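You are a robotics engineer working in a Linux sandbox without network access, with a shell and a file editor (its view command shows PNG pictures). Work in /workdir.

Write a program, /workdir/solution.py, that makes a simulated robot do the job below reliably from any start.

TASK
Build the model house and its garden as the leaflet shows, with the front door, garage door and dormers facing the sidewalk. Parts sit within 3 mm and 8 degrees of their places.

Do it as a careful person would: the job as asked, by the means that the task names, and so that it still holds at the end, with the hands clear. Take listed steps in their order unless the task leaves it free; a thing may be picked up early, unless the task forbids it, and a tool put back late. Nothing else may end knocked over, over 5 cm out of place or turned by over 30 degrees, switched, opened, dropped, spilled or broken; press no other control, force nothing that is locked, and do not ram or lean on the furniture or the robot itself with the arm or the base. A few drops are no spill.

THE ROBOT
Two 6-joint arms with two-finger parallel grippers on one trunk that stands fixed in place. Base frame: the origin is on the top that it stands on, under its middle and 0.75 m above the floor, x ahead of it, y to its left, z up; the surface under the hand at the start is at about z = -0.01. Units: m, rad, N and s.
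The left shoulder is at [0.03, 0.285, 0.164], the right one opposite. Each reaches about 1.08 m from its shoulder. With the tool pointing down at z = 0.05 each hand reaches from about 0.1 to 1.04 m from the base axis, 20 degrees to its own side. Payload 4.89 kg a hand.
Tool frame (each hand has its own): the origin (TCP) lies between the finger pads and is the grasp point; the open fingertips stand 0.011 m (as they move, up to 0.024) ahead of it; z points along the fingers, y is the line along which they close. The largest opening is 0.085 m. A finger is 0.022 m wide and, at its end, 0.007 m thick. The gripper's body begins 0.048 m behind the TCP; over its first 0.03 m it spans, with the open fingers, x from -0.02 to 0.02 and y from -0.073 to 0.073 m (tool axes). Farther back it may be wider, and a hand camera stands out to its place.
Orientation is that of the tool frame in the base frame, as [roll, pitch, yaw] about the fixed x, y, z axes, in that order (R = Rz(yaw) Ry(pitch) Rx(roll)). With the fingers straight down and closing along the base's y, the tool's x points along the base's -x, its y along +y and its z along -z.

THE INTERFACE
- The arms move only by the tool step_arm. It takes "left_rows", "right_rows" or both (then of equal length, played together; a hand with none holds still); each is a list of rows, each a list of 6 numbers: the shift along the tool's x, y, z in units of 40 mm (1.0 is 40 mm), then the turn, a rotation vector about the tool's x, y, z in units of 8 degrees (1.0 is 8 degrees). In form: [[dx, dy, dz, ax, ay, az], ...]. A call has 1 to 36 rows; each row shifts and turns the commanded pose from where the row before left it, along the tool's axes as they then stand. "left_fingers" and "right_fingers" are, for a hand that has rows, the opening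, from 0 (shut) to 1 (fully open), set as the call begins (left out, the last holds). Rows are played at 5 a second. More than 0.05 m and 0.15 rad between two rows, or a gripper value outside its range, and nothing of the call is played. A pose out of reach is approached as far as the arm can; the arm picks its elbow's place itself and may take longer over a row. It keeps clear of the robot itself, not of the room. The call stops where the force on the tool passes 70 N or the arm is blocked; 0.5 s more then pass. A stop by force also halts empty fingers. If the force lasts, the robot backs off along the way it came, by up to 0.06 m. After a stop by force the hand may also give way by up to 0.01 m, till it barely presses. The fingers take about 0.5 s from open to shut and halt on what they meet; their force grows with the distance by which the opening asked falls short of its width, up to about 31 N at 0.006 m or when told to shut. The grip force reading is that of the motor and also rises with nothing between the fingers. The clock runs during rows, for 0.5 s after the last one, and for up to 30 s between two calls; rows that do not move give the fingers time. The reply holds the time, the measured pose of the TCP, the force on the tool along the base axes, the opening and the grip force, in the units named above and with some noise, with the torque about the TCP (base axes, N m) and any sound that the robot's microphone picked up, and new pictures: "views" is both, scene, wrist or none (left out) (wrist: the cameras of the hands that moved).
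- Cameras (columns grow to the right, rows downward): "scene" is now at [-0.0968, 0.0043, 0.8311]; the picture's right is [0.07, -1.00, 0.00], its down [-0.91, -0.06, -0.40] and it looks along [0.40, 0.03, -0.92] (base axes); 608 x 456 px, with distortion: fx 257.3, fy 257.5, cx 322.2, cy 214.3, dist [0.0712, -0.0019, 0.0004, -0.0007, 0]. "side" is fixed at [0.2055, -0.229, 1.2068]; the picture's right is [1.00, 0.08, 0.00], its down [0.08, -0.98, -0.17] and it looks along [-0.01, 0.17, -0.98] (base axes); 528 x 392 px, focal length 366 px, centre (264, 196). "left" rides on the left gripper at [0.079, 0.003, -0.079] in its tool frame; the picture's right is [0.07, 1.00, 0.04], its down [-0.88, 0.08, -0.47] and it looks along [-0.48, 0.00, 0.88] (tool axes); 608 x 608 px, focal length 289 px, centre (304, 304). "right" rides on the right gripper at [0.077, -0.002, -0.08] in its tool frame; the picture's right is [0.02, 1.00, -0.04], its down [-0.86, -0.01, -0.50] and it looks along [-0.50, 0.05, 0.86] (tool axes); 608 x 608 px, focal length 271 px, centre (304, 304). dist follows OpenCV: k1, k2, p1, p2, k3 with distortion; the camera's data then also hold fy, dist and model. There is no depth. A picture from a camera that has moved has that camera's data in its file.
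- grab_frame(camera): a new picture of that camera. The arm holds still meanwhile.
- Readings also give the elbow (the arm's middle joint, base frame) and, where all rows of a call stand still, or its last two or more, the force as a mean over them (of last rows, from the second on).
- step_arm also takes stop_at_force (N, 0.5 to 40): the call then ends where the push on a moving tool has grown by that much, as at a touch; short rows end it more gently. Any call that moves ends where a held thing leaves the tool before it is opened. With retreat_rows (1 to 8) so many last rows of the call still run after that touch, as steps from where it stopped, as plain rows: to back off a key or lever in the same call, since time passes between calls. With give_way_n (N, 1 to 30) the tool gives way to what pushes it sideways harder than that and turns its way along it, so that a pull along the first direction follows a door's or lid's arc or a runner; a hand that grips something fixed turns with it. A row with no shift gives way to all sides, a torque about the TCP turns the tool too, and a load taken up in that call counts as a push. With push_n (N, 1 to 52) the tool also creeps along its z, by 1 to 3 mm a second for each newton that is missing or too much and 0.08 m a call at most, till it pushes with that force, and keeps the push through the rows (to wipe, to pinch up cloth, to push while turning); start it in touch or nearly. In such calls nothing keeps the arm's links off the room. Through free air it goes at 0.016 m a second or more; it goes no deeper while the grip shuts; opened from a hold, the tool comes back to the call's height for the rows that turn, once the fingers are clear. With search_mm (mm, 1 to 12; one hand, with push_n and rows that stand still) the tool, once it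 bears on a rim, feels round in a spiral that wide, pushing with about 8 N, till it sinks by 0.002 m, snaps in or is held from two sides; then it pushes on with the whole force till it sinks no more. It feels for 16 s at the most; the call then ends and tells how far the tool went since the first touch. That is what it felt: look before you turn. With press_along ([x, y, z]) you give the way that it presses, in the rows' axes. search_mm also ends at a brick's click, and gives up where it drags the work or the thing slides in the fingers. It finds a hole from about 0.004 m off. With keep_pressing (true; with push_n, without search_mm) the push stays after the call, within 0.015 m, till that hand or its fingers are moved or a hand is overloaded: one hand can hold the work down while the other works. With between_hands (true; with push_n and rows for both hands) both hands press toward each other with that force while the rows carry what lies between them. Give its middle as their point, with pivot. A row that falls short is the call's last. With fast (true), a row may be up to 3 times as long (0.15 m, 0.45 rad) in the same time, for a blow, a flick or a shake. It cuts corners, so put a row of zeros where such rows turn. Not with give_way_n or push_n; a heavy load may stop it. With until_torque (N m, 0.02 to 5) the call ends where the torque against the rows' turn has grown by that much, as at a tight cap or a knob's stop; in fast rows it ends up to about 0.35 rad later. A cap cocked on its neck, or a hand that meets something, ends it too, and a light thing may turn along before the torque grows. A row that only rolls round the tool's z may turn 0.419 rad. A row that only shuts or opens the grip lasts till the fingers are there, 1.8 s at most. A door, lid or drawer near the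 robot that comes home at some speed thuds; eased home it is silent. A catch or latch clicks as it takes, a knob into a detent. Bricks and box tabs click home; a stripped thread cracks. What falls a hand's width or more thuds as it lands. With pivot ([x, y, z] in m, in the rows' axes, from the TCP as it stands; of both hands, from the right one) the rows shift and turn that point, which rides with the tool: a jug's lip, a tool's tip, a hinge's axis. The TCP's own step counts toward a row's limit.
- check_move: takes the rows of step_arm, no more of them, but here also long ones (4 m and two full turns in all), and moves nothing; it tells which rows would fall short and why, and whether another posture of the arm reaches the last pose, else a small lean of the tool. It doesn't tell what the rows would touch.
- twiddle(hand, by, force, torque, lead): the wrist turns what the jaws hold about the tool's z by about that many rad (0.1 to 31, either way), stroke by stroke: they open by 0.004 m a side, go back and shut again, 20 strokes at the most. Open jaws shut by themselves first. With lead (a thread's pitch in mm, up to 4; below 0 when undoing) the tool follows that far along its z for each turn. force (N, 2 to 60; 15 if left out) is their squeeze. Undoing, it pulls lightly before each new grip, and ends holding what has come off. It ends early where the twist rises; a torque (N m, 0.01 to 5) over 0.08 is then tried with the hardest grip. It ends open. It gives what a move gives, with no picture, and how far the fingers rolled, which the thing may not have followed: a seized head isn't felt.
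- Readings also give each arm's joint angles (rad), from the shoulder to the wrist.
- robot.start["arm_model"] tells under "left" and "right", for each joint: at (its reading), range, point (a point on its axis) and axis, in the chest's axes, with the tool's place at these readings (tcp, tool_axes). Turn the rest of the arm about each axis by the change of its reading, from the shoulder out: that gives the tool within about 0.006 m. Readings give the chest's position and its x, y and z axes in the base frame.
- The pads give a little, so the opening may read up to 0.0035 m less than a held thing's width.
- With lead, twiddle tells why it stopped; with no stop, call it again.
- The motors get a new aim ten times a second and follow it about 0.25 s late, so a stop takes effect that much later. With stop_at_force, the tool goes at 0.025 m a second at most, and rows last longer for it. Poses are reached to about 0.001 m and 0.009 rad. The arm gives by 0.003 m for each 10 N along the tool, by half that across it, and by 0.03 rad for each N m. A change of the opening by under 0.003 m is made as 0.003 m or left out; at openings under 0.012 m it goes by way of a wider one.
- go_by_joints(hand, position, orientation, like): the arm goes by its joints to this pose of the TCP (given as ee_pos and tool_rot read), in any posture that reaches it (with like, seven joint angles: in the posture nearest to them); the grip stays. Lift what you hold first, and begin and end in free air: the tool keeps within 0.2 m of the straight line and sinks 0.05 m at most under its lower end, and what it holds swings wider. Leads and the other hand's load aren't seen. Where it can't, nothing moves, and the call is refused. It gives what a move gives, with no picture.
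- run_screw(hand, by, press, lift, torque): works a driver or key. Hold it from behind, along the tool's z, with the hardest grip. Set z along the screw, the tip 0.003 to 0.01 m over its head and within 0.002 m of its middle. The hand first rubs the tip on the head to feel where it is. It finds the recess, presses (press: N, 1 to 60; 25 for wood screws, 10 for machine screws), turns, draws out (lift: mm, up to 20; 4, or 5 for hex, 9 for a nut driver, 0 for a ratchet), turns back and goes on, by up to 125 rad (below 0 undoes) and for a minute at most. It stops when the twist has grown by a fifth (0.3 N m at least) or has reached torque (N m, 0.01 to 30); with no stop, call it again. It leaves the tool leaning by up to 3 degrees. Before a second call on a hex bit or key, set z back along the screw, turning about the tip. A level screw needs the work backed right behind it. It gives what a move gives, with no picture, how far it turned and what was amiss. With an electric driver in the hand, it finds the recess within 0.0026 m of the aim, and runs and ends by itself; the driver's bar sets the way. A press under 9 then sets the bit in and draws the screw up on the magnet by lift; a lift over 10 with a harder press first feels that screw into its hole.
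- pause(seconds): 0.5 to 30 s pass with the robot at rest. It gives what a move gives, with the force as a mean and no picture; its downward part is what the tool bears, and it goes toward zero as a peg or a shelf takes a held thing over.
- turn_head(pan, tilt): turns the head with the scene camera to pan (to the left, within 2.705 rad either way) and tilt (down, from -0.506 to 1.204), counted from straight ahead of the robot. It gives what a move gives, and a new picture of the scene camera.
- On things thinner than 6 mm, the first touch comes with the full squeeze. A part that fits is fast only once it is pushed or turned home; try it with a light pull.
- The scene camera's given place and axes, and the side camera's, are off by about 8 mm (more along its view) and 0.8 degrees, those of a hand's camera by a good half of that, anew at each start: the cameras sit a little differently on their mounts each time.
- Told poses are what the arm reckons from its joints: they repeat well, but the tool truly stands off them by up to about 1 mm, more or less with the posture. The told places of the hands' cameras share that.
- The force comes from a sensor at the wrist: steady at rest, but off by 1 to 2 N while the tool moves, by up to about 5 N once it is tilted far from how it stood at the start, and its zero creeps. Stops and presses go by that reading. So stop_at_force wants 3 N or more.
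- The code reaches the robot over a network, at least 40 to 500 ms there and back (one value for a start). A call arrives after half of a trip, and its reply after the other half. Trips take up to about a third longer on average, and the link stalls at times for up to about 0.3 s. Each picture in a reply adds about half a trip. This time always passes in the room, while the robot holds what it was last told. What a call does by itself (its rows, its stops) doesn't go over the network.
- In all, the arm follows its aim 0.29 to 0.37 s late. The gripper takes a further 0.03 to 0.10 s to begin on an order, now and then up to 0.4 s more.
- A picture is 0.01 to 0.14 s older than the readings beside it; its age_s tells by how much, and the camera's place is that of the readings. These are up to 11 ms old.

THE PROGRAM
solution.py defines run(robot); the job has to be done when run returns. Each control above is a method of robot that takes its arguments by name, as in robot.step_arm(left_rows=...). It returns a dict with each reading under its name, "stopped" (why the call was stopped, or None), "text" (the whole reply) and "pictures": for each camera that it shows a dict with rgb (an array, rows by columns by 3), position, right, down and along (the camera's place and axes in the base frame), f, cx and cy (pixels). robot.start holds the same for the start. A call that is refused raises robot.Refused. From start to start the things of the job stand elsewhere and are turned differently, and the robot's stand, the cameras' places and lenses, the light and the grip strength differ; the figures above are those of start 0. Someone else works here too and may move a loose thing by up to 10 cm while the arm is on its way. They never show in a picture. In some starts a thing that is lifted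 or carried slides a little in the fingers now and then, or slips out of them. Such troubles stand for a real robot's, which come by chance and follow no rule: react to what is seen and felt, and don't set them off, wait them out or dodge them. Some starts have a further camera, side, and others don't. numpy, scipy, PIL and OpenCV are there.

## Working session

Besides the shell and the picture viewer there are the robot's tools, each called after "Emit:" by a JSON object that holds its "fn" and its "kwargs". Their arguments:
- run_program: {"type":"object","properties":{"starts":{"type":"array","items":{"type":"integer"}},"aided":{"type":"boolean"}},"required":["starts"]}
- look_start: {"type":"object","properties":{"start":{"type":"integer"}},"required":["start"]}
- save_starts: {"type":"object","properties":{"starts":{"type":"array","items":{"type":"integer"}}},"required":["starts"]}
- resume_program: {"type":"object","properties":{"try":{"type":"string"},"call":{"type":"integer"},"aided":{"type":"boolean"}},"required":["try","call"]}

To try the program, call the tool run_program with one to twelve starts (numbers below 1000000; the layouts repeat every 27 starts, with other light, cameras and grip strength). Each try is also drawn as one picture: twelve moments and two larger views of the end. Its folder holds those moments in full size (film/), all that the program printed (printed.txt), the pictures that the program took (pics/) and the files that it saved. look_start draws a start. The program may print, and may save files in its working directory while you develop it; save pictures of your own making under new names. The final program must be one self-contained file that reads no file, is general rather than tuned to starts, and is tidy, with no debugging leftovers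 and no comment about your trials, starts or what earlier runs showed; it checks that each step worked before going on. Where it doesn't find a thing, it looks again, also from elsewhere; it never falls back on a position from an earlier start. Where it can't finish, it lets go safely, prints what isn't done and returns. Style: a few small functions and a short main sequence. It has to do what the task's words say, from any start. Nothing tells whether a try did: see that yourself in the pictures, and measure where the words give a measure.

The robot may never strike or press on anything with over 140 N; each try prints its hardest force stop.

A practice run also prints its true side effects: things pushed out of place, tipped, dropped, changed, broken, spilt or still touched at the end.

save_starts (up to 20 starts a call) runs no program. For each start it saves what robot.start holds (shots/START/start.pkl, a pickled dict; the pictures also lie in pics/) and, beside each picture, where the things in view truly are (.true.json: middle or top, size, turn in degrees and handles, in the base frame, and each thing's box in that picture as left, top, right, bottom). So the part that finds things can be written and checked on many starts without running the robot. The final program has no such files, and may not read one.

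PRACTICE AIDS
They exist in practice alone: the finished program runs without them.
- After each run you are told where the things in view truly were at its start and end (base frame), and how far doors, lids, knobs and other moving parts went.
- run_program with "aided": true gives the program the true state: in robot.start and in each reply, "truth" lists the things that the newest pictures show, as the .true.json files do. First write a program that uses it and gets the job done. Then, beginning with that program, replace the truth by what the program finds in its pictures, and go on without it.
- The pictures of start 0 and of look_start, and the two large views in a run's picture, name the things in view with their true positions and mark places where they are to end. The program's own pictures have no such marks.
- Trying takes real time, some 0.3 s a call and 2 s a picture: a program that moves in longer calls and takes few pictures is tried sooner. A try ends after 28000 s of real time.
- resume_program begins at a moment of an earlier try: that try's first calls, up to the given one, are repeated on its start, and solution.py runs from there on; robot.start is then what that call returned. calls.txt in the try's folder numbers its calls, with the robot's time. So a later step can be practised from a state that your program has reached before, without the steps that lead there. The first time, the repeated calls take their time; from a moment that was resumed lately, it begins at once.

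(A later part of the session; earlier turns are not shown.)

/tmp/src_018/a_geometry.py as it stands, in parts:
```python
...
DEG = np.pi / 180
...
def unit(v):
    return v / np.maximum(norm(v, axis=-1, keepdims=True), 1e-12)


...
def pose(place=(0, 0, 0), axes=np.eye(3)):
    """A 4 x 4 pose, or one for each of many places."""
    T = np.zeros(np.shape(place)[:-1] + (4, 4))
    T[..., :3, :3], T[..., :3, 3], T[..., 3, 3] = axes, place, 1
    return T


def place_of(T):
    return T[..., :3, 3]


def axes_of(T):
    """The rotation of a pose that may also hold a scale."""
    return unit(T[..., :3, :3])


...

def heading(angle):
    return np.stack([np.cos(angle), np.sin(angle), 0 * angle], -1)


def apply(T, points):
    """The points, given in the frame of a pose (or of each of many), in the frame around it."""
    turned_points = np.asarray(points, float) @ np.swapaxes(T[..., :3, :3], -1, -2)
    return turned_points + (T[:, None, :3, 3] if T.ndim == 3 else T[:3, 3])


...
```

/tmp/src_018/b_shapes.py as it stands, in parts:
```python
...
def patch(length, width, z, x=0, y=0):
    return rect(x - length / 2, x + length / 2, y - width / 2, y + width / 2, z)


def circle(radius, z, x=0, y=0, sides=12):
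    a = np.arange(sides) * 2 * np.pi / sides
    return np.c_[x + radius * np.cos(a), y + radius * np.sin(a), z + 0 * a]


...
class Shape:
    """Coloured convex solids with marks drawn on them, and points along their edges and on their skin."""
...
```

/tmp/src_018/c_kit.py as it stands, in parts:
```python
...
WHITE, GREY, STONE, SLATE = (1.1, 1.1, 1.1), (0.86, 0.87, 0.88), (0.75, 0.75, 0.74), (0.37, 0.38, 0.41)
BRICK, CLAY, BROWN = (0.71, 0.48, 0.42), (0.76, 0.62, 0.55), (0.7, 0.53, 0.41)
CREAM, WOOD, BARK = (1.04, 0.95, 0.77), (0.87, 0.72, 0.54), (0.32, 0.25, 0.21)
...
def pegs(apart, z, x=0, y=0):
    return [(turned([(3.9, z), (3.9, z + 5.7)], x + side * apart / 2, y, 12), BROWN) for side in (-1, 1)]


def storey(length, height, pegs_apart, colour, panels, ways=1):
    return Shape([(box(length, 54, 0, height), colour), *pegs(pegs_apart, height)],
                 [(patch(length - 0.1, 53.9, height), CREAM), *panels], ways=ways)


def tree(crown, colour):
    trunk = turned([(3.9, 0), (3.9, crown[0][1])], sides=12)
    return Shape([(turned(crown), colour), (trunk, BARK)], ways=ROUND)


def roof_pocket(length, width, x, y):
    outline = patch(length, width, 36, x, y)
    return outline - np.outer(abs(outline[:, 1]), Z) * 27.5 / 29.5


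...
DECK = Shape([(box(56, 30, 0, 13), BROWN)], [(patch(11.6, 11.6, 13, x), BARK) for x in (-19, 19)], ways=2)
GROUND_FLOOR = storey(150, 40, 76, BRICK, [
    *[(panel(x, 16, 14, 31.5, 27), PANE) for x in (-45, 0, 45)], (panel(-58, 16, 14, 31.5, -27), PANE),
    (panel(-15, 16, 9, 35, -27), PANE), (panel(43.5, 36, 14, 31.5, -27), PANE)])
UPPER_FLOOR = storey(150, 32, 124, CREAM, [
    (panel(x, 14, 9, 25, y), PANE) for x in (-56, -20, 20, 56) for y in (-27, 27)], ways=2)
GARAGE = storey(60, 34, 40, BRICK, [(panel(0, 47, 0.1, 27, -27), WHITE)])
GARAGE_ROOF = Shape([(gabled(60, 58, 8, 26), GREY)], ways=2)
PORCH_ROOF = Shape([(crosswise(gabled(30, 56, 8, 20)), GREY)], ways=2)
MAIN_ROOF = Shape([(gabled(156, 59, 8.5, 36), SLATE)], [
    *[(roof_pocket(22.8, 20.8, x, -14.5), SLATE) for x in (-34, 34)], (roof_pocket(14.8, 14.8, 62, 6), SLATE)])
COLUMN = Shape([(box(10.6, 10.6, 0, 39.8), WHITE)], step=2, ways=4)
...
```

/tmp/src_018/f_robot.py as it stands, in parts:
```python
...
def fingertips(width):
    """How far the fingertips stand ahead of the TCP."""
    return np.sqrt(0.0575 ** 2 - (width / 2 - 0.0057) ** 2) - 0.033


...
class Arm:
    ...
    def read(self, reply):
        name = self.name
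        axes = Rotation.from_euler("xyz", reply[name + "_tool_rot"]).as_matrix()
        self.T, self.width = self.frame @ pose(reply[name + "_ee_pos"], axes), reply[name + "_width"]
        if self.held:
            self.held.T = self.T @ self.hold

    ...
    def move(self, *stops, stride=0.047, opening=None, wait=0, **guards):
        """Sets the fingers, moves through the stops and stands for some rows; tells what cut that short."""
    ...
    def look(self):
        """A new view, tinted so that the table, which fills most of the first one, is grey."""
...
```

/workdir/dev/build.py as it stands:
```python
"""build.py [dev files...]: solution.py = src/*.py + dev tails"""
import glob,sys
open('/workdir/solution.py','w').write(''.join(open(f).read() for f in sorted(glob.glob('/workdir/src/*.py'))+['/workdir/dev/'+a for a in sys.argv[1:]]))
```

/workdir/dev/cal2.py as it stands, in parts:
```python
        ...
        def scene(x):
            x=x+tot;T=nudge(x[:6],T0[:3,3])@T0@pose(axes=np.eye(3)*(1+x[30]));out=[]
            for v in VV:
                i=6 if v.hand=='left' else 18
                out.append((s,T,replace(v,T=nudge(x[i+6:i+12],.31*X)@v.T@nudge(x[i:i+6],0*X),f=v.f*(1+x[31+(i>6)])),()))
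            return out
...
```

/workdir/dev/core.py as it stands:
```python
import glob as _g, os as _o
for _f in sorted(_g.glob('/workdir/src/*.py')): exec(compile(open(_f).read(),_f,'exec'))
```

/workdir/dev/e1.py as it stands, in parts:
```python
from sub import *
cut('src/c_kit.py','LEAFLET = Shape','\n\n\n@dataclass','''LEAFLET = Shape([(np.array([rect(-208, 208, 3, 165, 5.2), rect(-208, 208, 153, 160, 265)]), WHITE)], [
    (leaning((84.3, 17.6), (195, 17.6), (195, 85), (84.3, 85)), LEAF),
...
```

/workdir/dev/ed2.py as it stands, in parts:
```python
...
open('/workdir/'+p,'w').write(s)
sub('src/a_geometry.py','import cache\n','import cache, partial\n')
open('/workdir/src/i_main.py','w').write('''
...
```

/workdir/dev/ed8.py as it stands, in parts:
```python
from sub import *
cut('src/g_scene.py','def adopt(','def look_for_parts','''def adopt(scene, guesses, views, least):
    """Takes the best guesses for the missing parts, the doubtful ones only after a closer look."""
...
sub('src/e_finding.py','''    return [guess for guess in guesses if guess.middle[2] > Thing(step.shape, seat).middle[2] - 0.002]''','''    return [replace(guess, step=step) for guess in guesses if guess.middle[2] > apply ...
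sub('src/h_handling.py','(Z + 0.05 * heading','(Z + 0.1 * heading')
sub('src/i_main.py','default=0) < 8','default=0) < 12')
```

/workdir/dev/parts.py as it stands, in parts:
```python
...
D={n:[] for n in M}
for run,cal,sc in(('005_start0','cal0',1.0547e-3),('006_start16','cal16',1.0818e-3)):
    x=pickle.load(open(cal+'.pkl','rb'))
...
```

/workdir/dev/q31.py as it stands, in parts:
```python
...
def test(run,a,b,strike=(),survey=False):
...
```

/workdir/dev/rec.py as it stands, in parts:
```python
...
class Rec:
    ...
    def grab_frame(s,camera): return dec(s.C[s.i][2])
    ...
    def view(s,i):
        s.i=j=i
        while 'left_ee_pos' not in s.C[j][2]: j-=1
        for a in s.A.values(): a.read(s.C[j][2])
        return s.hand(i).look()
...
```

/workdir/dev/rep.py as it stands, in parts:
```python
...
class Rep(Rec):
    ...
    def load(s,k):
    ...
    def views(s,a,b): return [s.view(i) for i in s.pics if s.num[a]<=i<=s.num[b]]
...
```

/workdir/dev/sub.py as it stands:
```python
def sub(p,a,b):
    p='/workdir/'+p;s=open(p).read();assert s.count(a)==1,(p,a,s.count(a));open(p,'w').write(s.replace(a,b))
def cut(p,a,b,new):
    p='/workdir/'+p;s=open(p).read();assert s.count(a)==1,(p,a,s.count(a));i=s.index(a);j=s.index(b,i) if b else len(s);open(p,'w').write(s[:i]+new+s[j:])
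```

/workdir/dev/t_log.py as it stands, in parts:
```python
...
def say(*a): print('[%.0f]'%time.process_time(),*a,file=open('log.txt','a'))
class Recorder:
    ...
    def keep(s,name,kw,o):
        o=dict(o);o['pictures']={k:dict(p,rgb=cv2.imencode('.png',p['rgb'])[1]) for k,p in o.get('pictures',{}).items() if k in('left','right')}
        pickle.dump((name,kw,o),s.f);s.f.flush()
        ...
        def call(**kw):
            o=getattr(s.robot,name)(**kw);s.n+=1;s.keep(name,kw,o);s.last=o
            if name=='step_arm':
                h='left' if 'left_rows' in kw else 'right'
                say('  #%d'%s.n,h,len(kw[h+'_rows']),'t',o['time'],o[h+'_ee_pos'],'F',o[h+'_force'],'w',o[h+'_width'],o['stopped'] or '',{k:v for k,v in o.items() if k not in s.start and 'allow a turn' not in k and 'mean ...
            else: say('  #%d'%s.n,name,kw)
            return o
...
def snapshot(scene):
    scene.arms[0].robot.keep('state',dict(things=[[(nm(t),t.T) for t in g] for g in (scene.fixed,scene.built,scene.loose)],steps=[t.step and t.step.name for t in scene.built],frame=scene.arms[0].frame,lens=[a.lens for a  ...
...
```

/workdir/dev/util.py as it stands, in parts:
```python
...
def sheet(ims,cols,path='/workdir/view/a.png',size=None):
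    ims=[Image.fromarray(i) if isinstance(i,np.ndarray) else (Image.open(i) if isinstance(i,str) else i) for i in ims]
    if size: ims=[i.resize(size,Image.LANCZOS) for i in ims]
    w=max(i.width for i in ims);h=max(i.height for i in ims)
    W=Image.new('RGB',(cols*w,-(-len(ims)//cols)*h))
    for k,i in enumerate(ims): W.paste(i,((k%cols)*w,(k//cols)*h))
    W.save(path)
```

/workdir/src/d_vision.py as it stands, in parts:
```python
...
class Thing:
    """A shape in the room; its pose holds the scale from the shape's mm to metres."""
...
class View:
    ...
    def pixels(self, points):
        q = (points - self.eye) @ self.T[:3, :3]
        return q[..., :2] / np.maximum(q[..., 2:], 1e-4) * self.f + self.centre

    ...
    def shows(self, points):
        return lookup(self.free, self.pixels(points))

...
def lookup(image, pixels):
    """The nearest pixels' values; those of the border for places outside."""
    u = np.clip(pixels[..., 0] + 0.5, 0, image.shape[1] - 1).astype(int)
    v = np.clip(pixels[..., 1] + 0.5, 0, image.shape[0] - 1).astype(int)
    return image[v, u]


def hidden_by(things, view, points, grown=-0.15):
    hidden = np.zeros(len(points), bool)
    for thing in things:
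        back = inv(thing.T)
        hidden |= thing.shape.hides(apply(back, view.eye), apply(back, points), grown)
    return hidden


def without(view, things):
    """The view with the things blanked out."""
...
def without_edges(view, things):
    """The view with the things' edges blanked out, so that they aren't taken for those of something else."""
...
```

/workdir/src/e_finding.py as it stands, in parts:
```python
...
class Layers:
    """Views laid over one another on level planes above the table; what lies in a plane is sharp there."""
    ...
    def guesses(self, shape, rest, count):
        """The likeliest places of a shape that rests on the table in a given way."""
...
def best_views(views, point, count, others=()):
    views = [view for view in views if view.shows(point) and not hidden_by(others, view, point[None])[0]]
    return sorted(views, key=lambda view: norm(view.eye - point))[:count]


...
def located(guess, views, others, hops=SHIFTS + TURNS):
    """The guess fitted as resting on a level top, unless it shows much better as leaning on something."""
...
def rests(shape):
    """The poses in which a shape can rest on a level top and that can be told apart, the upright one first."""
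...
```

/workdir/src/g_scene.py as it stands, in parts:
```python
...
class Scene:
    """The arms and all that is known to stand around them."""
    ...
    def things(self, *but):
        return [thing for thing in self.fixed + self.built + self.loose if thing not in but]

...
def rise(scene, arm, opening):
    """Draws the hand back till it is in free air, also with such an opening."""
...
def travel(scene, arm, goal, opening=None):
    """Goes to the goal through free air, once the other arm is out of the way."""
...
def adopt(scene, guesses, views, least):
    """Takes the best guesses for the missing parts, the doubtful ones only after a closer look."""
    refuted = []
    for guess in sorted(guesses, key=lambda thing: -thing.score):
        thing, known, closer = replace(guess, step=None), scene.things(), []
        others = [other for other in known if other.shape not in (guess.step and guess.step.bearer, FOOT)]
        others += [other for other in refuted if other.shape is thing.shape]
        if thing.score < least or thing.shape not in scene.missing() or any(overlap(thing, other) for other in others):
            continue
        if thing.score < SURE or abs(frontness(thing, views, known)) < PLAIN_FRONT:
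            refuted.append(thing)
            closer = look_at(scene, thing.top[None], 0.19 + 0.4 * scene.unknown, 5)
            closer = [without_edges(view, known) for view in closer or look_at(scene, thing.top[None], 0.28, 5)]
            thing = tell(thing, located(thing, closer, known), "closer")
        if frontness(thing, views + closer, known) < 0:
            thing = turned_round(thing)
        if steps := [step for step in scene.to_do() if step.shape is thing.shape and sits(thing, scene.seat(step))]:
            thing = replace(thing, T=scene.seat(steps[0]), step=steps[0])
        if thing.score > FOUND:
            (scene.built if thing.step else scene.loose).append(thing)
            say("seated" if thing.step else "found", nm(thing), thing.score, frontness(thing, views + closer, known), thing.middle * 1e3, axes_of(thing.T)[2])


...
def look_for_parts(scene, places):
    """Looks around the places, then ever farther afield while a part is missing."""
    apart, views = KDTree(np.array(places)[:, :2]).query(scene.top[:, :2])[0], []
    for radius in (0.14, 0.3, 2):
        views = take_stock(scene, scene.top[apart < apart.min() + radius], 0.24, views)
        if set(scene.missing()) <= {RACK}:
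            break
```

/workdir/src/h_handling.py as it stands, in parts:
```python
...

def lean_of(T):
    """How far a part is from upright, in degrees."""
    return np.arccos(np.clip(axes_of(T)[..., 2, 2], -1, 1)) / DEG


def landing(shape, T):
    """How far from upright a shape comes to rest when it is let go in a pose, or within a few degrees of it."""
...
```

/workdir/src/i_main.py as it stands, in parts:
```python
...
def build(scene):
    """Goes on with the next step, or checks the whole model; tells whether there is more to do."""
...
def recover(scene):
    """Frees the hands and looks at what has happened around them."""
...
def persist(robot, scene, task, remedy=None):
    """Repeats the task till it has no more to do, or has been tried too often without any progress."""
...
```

Emit:
{"fn": "resume_program", "kwargs": {"try": "020_start224", "call": 115, "aided": true}}

```text
start 224: the program ran to its end; ended at 339 s after 7 calls; force stops 0; side effects: none; picture: runs/021_start224/film.png
truly, at the start (base frame, m): brick ground floor middle [0.209, 0.359, 0.02], turned -100.0 degrees; upper floor middle [0.642, 0.317, 0.016], turned -129.0 degrees; main roof middle [0.324, 0.347, 0.015], turned 97.0 degrees; dormer middle [0.314, -0.173, 0.013], turned -9.0 degrees; dormer middle [0.5, 0.053, 0.013], turned 101.0 degrees; chimney middle [0.264, -0.168, 0.015], turned 122.0 degrees; brick garage middle [0.501, 0.294, 0.017], turned -171.0 degrees; garage roof middle [0.399, 0.466, 0.01], turned 80.0 degrees; porch deck middle [0.275, -0.45, 0.003], turned 60.0 degrees; porch roof middle [0.18, -0.179, 0.007], turned -52.0 degrees; porch column middle [0.356, -0.227, 0.017], turned -167.0 degrees; porch column middle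 [0.492, -0.102, 0.017], turned 67.0 degrees; round model tree middle [0.34, -0.379, 0.029], turned 22.0 degrees; round model tree middle [0.521, -0.326, 0.029], turned -124.0 degrees; model cypress middle [0.573, -0.352, 0.04], turned -14.0 degrees; model hedge middle [0.454, -0.477, 0.007], turned -80.0 degrees
truly, at the end (base frame, m): brick ground floor middle [0.209, 0.359, 0.02], turned -100.0 degrees; upper floor middle [0.642, 0.317, 0.016], turned -129.0 degrees; main roof middle [0.324, 0.347, 0.015], turned 97.0 degrees; dormer middle [0.314, -0.173, 0.013], turned -9.0 degrees; dormer middle [0.5, 0.053, 0.013], turned 101.0 degrees; chimney middle [0.264, -0.168, 0.015], turned 122.0 degrees; brick garage middle [0.501, 0.294, 0.017], turned -171.0 degrees; garage roof middle [0.399, 0.466, 0.01], turned 80.0 degrees; porch deck middle [0.275, -0.45, 0.003], turned 60.0 degrees; porch roof middle [0.18, -0.179, 0.007], turned -52.0 degrees; porch column middle [0.356, -0.227, 0.017], turned -167.0 degrees; round model tree middle [0.401, -0.443, 0.029], turned 58.0 degrees; round model tree middle [0.521, -0.326, 0.029], turned -124.0 degrees; model cypress middle [0.573, -0.352, 0.04], turned -14.0 degrees; model hedge middle [0.454, -0.477, 0.007], turned -80.0 degrees; picket fence middle [0.299, -0.295, 0.008], turned 92.0 degrees
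17 [0.2874, -0.3055, 0.1616] None [([0.34, -0.379, 0.029], 0)]
18 [0.2875, -0.3276, 0.145] None [([0.34, -0.379, 0.029], 0)]
19 [0.2863, -0.3576, 0.1219] None [([0.34, -0.379, 0.029], 0)]
20 [0.2851, -0.3883, 0.0991] thud [([0.366, -0.407, 0.036], 18)]
21 [0.2827, -0.4178, 0.0754] thud [([0.401, -0.443, 0.029], 180)]
22 [0.2805, -0.4403, 0.0585] None [([0.401, -0.443, 0.029], 180)]
25 [0.2792, -0.4481, 0.0525] None [([0.401, -0.443, 0.029], 180)]
```

```bash
cd /workdir/dev; python3 build.py t_log.py; python3 - <<'E'
import pickle,cv2,numpy as np
L=pickle.load(open('../runs/005_start0/log.pkl','rb'))
print(type(L),len(L));x=L[0];print(type(x),[type(y) for y in x] if not isinstance(x,dict) else list(x))
print([ (x[0] if not isinstance(x,dict) else x.get('tag')) for x in L][:90])
E
```

```text
<class 'list'> 102
<class 'dict'> ['position', 'right', 'down', 'along', 'f', 'cx', 'cy', 'age_s', 'rgb', 'tag', 'hand', 'truth', 'obs']
['model hedge:high', 'model hedge:hover', 'model hedge:open', 'model hedge:held', 'model hedge:side', 'model hedge:side', 'model hedge:side', 'model hedge:side', 'model hedge:under', 'model hedge:under', 'model cypress:high', 'model cypress:hover', 'model cypress:open', 'model cypress:held', 'model cypress:side', 'model cypress:side', 'model cypress:side', 'model cypress:side', 'model cypress:under', 'model cypress:under', 'round model tree:high', 'round model tree:hover', 'round model tree:open', 'round model tree:held', 'round model tree:side', 'round model tree:side', 'round model tree:side', 'round model tree:side', 'round model tree:under', 'round model tree:under', 'porch column:high', 'porch column:hover', 'porch column:open', 'porch column:held', 'porch column:side', 'porch column:side', 'porch column:side', 'porch column:side', 'porch column:under',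 'porch column:under', 'porch roof:high', 'porch deck:high', 'garage roof:high', 'garage roof:hover', 'garage roof:open', 'garage roof:held', 'garage roof:side', 'garage roof:side', 'garage roof:side', 'garage roof:side', 'garage roof:under', 'garage roof:under', 'brick garage:high', 'brick garage:hover', 'brick garage:open', 'brick garage:held', 'brick garage:side', 'brick garage:side', 'brick garage:side', 'brick garage:side', 'brick garage:under', 'brick garage:under', 'chimney:high', 'chimney:hover', 'chimney:open', 'chimney:held', 'chimney:side', 'chimney:side', 'chimney:side', 'chimney:side', 'chimney:under', 'chimney:under', 'dormer:high', 'dormer:hover', 'dormer:open', 'dormer:held', 'dormer:side', 'dormer:side', 'dormer:side', 'dormer:side', 'dormer:under', 'dormer:under', 'main roof:high', 'main roof:hover', 'main roof:open', 'main roof:held', 'main roof:side', 'main roof:side', 'main roof:side', 'main roof:side']
```

```bash
cd /workdir/dev; python3 - <<'E'
import pickle,cv2,numpy as np
from util import sheet
from geo import *
ims=[]
for f in ('005_start0','006_start16'):
  L=pickle.load(open(f'../runs/{f}/log.pkl','rb'))
  seen=set()
  for x in L:
    if isinstance(x,dict) and str(x.get('tag','')).endswith('under') and x['tag'] not in seen and not any(k in x['tag'] for k in('hedge','cyp','round m')):
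        seen.add(x['tag']);h='left' if x['hand']=='right' else 'right';P=np.array(x['obs'][h+'_ee_pos'])-x['position']
        z=P@x['along'];c=(np.array([P@x['right'],P@x['down']])/z*x['f']+304).astype(int);R=int((.1 if 'floor' in x['tag'] or 'main' in x['tag'] else .055)*x['f']/z)
        im=x['rgb'] if x['rgb'].ndim==3 else cv2.imdecode(x['rgb'],1)
        im=cv2.resize(np.pad(im,((R,R),(R,R),(0,0)))[c[1]:c[1]+2*R,c[0]:c[0]+2*R],(240,240));cv2.putText(im,x['tag'][:-6],(3,14),0,.5,(255,0,0),1);ims.append(im)
sheet(ims,5)
E
```

```text
(no output)
```

View /workdir/view/a.png

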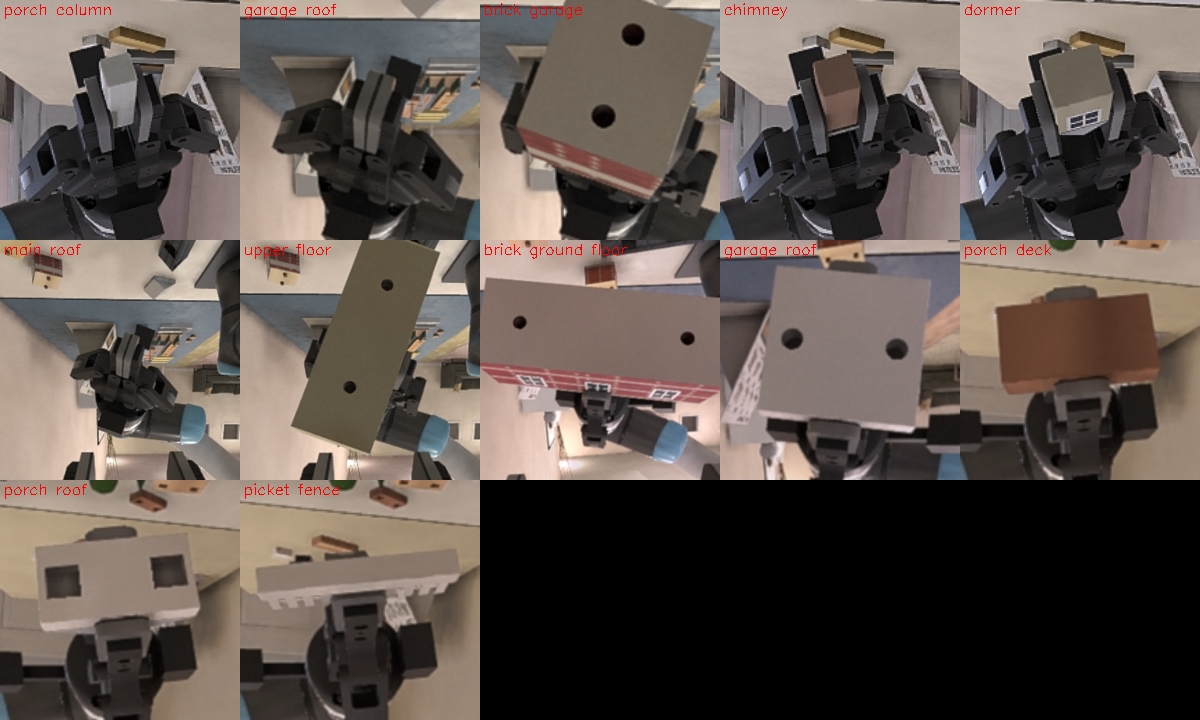

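```bash
cd /workdir/dev; python3 - <<'E'
from rep import *
from collections import defaultdict
D=defaultdict(list)
for run in ('020_start222','020_start216','020_start218','020_start228'):
    r=Rep(run,150);r.load(0);sc=r.scene;V=[r.view(i) for i in r.pics if i<r.states[0]]
    for t in sc.loose:
        if t.shape not in (MAIN_ROOF,GARAGE_ROOF,PORCH_ROOF,DORMER): continue
        s=t.shape
        for v in best_views(V,t.top,12):
            eye=apply(inv(t.T),v.eye);k=np.flatnonzero(dot(s.outward,unit(eye-s.skin))>.4);k=k[v.shows(apply(t.T,s.skin[k]))];k=k[~hidden_by(sc.things(),v,apply(t.T,s.skin[k]))]
            c=lookup(v.image,v.pixels(apply(t.T,s.skin[k])))*v.gain/180/(.65+.35*np.maximum(s.outward[k,2:],0))
            for n,x in zip(abs(s.outward[k]).round(1),c): D[nm(t),tuple(n.tolist())].append(x)
for k in sorted(D): print(k,np.median(D[k],0).round(2))
E
```

```text
('DORMER', (0.0, 1.0, 0.0)) [0.83 0.81 0.75]
('DORMER', (0.6, 0.0, 0.8)) [0.87 0.88 0.91]
('DORMER', (1.0, 0.0, 0.0)) [0.82 0.79 0.7 ]
('GARAGE_ROOF', (0.0, 0.5, 0.8)) [0.79 0.8  0.82]
('GARAGE_ROOF', (0.0, 1.0, 0.0)) [0.82 0.82 0.8 ]
('GARAGE_ROOF', (1.0, 0.0, 0.0)) [0.8  0.78 0.76]
('MAIN_ROOF', (0.0, 0.7, 0.7)) [0.34 0.34 0.36]
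('MAIN_ROOF', (0.0, 1.0, 0.0)) [0.75 0.73 0.71]
('MAIN_ROOF', (1.0, 0.0, 0.0)) [0.45 0.45 0.49]
('PORCH_ROOF', (0.0, 1.0, 0.0)) [0.79 0.78 0.77]
('PORCH_ROOF', (0.4, 0.0, 0.9)) [0.84 0.85 0.88]
('PORCH_ROOF', (1.0, 0.0, 0.0)) [0.98 0.97 0.94]
```

```bash
cd /workdir/dev; cp -r ../src /tmp/src_020; cat > ed9.py <<'E'
from sub import *
cut('src/c_kit.py','def storey(','def tree(','''def underside(length, width, holes_apart, colour):
    holes = [(circle(4.2, 0, side * holes_apart / 2)[::-1], BARK) for side in (-1, 1)]
    return [(patch(length - 0.1, width - 0.1, 0)[::-1], colour), *holes]


def storey(length, height, holes_apart, pegs_apart, colour, panels, ways=1):
    marks = [(patch(length - 0.1, 53.9, height), CREAM), *underside(length, 54, holes_apart, CREAM), *panels]
    return Shape([(box(length, 54, 0, height), colour), *pegs(pegs_apart, height)], marks, ways=ways)


''')
sub('src/c_kit.py','storey(150, 40, 76,','storey(150, 40, 100, 76,')
sub('src/c_kit.py','storey(150, 32, 124,','storey(150, 32, 76, 124,')
sub('src/c_kit.py','storey(60, 34, 40,','storey(60, 34, 32, 40,')
sub('src/c_kit.py','8, 26), GREY)], ways=2)','8, 26), GREY)], underside(60, 58, 40, GREY), ways=2)')
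sub('src/c_kit.py','8, 20)), GREY)], ways=2)','''8, 20)), GREY)],
                   [(patch(11.6, 11.6, 0, x)[::-1], SLATE) for x in (-19, 19)], ways=2)''')
sub('src/c_kit.py','(roof_pocket(14.8, 14.8, 62, 6), SLATE)])','''(roof_pocket(14.8, 14.8, 62, 6), SLATE),
    *underside(156, 59, 124, IVORY)])''')
sub('src/c_kit.py','BRICK, CLAY, BROWN = (0.71, 0.48, 0.42), (0.76, 0.62, 0.55), (0.7, 0.53, 0.41)','BRICK, CLAY, BROWN, IVORY = (0.71, 0.48, 0.42), (0.76, 0.62, 0.55), (0.7, 0.53, 0.41), (0.95, 0.93, 0.85)')
sub('src/g_scene.py','''    for guess in sorted(guesses, key=lambda thing: -thing.score):''','''    for guess in sorted(guesses, key=lambda thing: -thing.score * (1 if lean_of(thing.T) < 1 else 0.88)):''')
sub('src/g_scene.py','"""Takes the best guesses for the missing parts, the doubtful ones only after a closer look."""','"""Takes the best guesses for the missing parts, upright ones for choice, doubtful ones after a closer look."""')
sub('src/h_handling.py','''def lean_of(T):
    """How far a part is from upright, in degrees."""
    return np.arccos(np.clip(axes_of(T)[..., 2, 2], -1, 1)) / DEG


''','')
sub('src/a_geometry.py','def heading(','''def lean_of(T):
    """How far a pose is from upright, in degrees."""
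    return np.arccos(np.clip(axes_of(T)[..., 2, 2], -1, 1)) / DEG


def heading(''')
E
python3 ed9.py; python3 - <<'E'
from q31 import *
test('020_start222',279,292,[('X',(.47,.235))])
test('020_start222',279,330,[('X',(.4,.2))])
E
```

```text
020_start222 279 ['found MAIN_ROOF 0.83 0.0 [363.38 201.68  14.92] [-0.13 -0.74 -0.66]'] missing [] closer 1 14s
020_start222 279 [] missing ['MAIN_ROOF'] closer 0 23s
```

```bash
cd /workdir/dev; cat > mkresume.py <<'E'
"""mkresume.py RUN CALL TRIES [tails]: solution.py that takes up the recorded scene (first snapshot at or after CALL's, or the last before) and goes on till TRIES parts more are built. Resume at a step_arm call."""
import sys,base64,pickle,subprocess,zlib
from rep import *
run,n,more=sys.argv[1],int(sys.argv[2]),int(sys.argv[3])
r=Rep(run,n+120);k=max(k for k,i in enumerate(r.states) if i<r.num[n+1]);d=r.C[r.states[k]][1]
st=dict(r.start);st.pop('truth',0);st['pictures']={h:dict(p,rgb=np.zeros_like(p['rgb'])) for h,p in st['pictures'].items()}
blob=base64.b64encode(zlib.compress(pickle.dumps((st,d))))
open('t_res.py','w').write('''
import base64,zlib
def run(robot):
    st,d=pickle.loads(zlib.decompress(base64.b64decode(%r)));now=robot.start
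    class R:
        start=st;Refused=robot.Refused
        def __getattr__(s,n): return getattr(robot,n)
    rec=Recorder(R());rec.start=dict(st,truth=0);sc=Scene(rec)
    sc.fixed,sc.built,sc.loose=[[Thing(globals()[n],T,1) for n,T in g] for g in d['things']]
    sc.fixed=sc.trunk+sc.fixed[-2:]
    for t,n in zip(sc.built[1:],d['steps'][1:]): t.step=[x for x in STEPS if x.name==n][0]
    sc.table,sc.scale,sc.top,sc.unknown=d['table'],d['scale'],d['top'],0;sc.arms[0].frame=d['frame']
    for a,l,w in zip(sc.arms,d['lens'],d['white']): a.lens,a.white,a.slack=l,w,0;a.read(now);a.opening=a.width
    snapshot(sc);goal=len(sc.built)+%d
    try:
        if 'trial' in globals(): return trial(sc)
        try: recover(sc)
        except Setback as e: say('SETBACK',e)
        persist(rec,sc,lambda sc:len(sc.built)<goal and build(sc),recover)
    except Exception as e: say(traceback.format_exc());print('CRASH',repr(e))
'''%(blob,more))
subprocess.run(['python3','build.py','t_log.py','t_res.py',*sys.argv[4:]])
E
```

```text
(no output)
```

```bash
cd /workdir/dev; cat > t_try.py <<'E'

def trial(sc):
    look_for_parts(sc,[np.array([.38,.2,0])])
    part=[t for t in sc.loose if t.shape is MAIN_ROOF][0];arm=sc.arms[0]
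    def show(tag):
        o=arm.robot.robot.grab_frame(camera='scene');print(tag,place_of(arm.T).round(4),arm.robot.last.get('left_force'),[(t['centre'],t['yaw'],t['tilt']) for t in o['truth'] if t['name']=='main roof'])
    way=unit(-part.T[:3,2]*(X+Y));P=apply(part.T,[(0,-29.5,0),(0,29.5,0)]);top=P[P[:,2].argmax()]
    R=np.c_[way,np.cross(-Z,way),-Z];T=lambda d,h:pose(top+d*way+(h+fingertips(.013))*Z,R)
    travel(sc,arm,T(0,.02),.013)
    arm.move(T(0,-.01),stride=.002,stop_at_force=3);show('touch')
    arm.move(pose(.06*way)@arm.T,stride=.004,push_n=4);show('drag')
    rise(sc,arm,.013);part.score=0
    look_for_parts(sc,[np.array([.38,.23,0])]);part=[t for t in sc.loose if t.shape is MAIN_ROOF][0]
    way=unit(-part.T[:3,2]*(X+Y));P=apply(part.T,[(0,-29.5,0),(0,29.5,0)]);top=P[P[:,2].argmax()];R=np.c_[way,np.cross(-Z,way),-Z]
    travel(sc,arm,T(-.025,.02),.013);arm.move(T(-.025,-.014),**WARILY);show('behind')
    for d in np.arange(-.01,.09,.015): arm.move(T(d,-.014),**WARILY);show('push')
E
python3 mkresume.py 020_start222 278 1 t_try.py
```

```text
(no output)
```

Emit:
{"fn": "resume_program", "kwargs": {"try": "020_start222", "call": 278, "aided": true}}

```text
start 222: the program ran to its end; ended at 1202 s after 129 calls; force stops 0; side effects: none; picture: runs/022_start222/film.png
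truly, at the start (base frame, m): brick ground floor middle [0.237, 0.396, 0.013], turned 107.0 degrees; upper floor middle [0.287, 0.23, 0.009], turned 174.0 degrees; main roof middle [0.484, 0.318, 0.008], turned 166.0 degrees; dormer middle [0.312, -0.266, 0.006], turned -76.0 degrees; dormer middle [0.362, -0.289, 0.006], turned -162.0 degrees; chimney middle [0.511, -0.363, 0.008], turned -72.0 degrees; brick garage middle [0.28, -0.332, 0.01], turned 144.0 degrees; garage roof middle [0.15, -0.158, 0.003], turned -76.0 degrees; porch deck middle [0.493, -0.079, -0.003], turned -118.0 degrees; porch roof middle [0.445, 0.502, 0.001], turned -103.0 degrees; porch column middle [0.071, -0.2, 0.01], turned 101.0 degrees; porch column middle [0.356, -0.209, 0.01], turned -126.0 degrees; round model tree middle [0.296, -0.219, 0.021], turned -117.0 degrees; round model tree middle [0.324, 0.499, 0.021], turned -50.0 degrees; model cypress middle [0.397, -0.494, 0.031], turned 159.0 degrees; model hedge middle [0.368, -0.413, 0.001], turned -169.0 degrees
truly, at the end (base frame, m): brick ground floor middle [0.359, 0.037, 0.029], turned -94.0 degrees; upper floor middle [0.359, 0.037, 0.063], turned 86.0 degrees; main roof middle [0.363, 0.203, 0.015], turned 114.0 degrees; dormer middle [0.312, -0.266, 0.006], turned -76.0 degrees; dormer middle [0.362, -0.289, 0.006], turned -162.0 degrees; chimney middle [0.511, -0.363, 0.008], turned -72.0 degrees; brick garage middle [0.346, -0.061, 0.027], turned -94.0 degrees; garage roof middle [0.346, -0.061, 0.052], turned -94.0 degrees; porch deck middle [0.319, 0.054, 0.01], turned -94.0 degrees; porch roof middle [0.32, 0.054, 0.05], turned 86.0 degrees; porch column middle [0.318, 0.036, 0.027], turned 175.0 degrees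; porch column middle [0.321, 0.071, 0.027], turned 176.0 degrees; round model tree middle [0.296, -0.219, 0.021], turned -117.0 degrees; round model tree middle [0.324, 0.499, 0.021], turned -50.0 degrees; model cypress middle [0.397, -0.494, 0.031], turned 159.0 degrees; model hedge middle [0.368, -0.413, 0.001], turned -169.0 degrees
CRASH IndexError('list index out of range')
```

```bash
cd /workdir/dev; cat > q32.py <<'E'
from q31 import *
r=test('020_start222',279,292,[('X',(.47,.235))]);true=[t for t in r.scene.loose if t.shape is MAIN_ROOF][0];pickle.dump(true.T,open('/tmp/roof222.pkl','wb'))
r=Rep('022_start222');r.load(0);sc=r.scene
for a,b in ((1,10),(1,40),(1,128)):
    V=r.views(a,b);known=sc.things();W=[without_edges(v,known) for v in V]
    print(len(V),'true',located(true,W,known).score)
    spots=sc.top[norm(sc.top[:,:2]-(.38,.2),axis=1)<.2]
    for h in (0,9,18):
      for cell in (.0025,.005):
        region=spots*(X+Y)+(sc.table+h*sc.scale)*Z;level=region[0,2]
        way=[t for t in known if t.top[2]>level+.008 and t.shape is not FOOT]
        L=Layers([without(v,way) for v in W],region,cell)
        G=[g for rest in rests(MAIN_ROOF) if axes_of(rest)[2,2]<-.5 for g in L.guesses(MAIN_ROOF,pose(axes=np.eye(3)*sc.scale)@rest,6)][:6]
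        print('  ',h,cell,[(int(norm(g.middle-true.middle)*1e3),int(np.arccos(axes_of(g.T)[:,2]@axes_of(true.T)[:,2])/DEG),round(float(located(g,W,known).score),2)) for g in G])
E
python3 q32.py
```

```text
020_start222 279 ['found MAIN_ROOF 0.83 0.0 [363.38 201.68  14.92] [-0.13 -0.74 -0.66]'] missing [] closer 1 14s
5 true 0.7592930139956581
   0 0.0025 [(20, 6, 0.52), (58, 91, 0.24), (20, 6, 0.53), (32, 91, 0.29)]
   0 0.005 [(19, 6, 0.52), (19, 6, 0.53), (133, 26, 0.14)]
   9 0.0025 [(18, 7, 0.53), (46, 91, 0.21), (43, 6, 0.41), (13, 6, 0.53), (64, 8, 0.17)]
   9 0.005 [(9, 7, 0.58), (15, 7, 0.53), (130, 29, 0.13)]
   18 0.0025 [(6, 8, 0.58), (51, 9, 0.24), (6, 9, 0.58)]
   18 0.005 [(5, 6, 0.58), (5, 6, 0.59), (140, 83, 0.08)]
19 true 0.7317571104630572
   0 0.0025 [(13, 5, 0.41), (24, 5, 0.43), (150, 86, 0.13), (68, 91, 0.22), (14, 5, 0.54), (43, 6, 0.29)]
   0 0.005 [(14, 5, 0.48), (129, 29, 0.14), (152, 86, 0.12), (14, 6, 0.39), (152, 86, 0.12), (133, 26, 0.14)]
   9 0.0025 [(7, 5, 0.73), (54, 6, 0.28), (39, 6, 0.3), (8, 5, 0.54), (48, 6, 0.29), (84, 8, 0.16)]
   9 0.005 [(9, 5, 0.73), (5, 6, 0.54), (152, 85, 0.12)]
   18 0.0025 [(6, 8, 0.73), (6, 9, 0.54), (151, 86, 0.11), (141, 85, 0.11), (132, 86, 0.1)]
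   18 0.005 [(5, 6, 0.52), (151, 83, 0.06), (119, 24, 0.14), (149, 85, 0.1), (5, 6, 0.54), (147, 84, 0.08)]
53 true 0.7352805601222796
   0 0.0025 [(25, 6, 0.44), (148, 86, 0.13), (12, 5, 0.44), (152, 86, 0.14), (143, 86, 0.13)]
   0 0.005 [(14, 5, 0.43), (152, 86, 0.12), (14, 5, 0.43), (152, 86, 0.12)]
   9 0.0025 [(7, 5, 0.74), (41, 6, 0.34), (8, 5, 0.54), (49, 5, 0.39)]
   9 0.005 [(5, 5, 0.52), (11, 5, 0.49), (152, 86, 0.12)]
   18 0.0025 [(5, 8, 0.73), (5, 6, 0.76)]
   18 0.005 [(9, 5, 0.53), (170, 24, 0.1), (5, 6, 0.54), (170, 24, 0.11), (151, 83, 0.08)]
```

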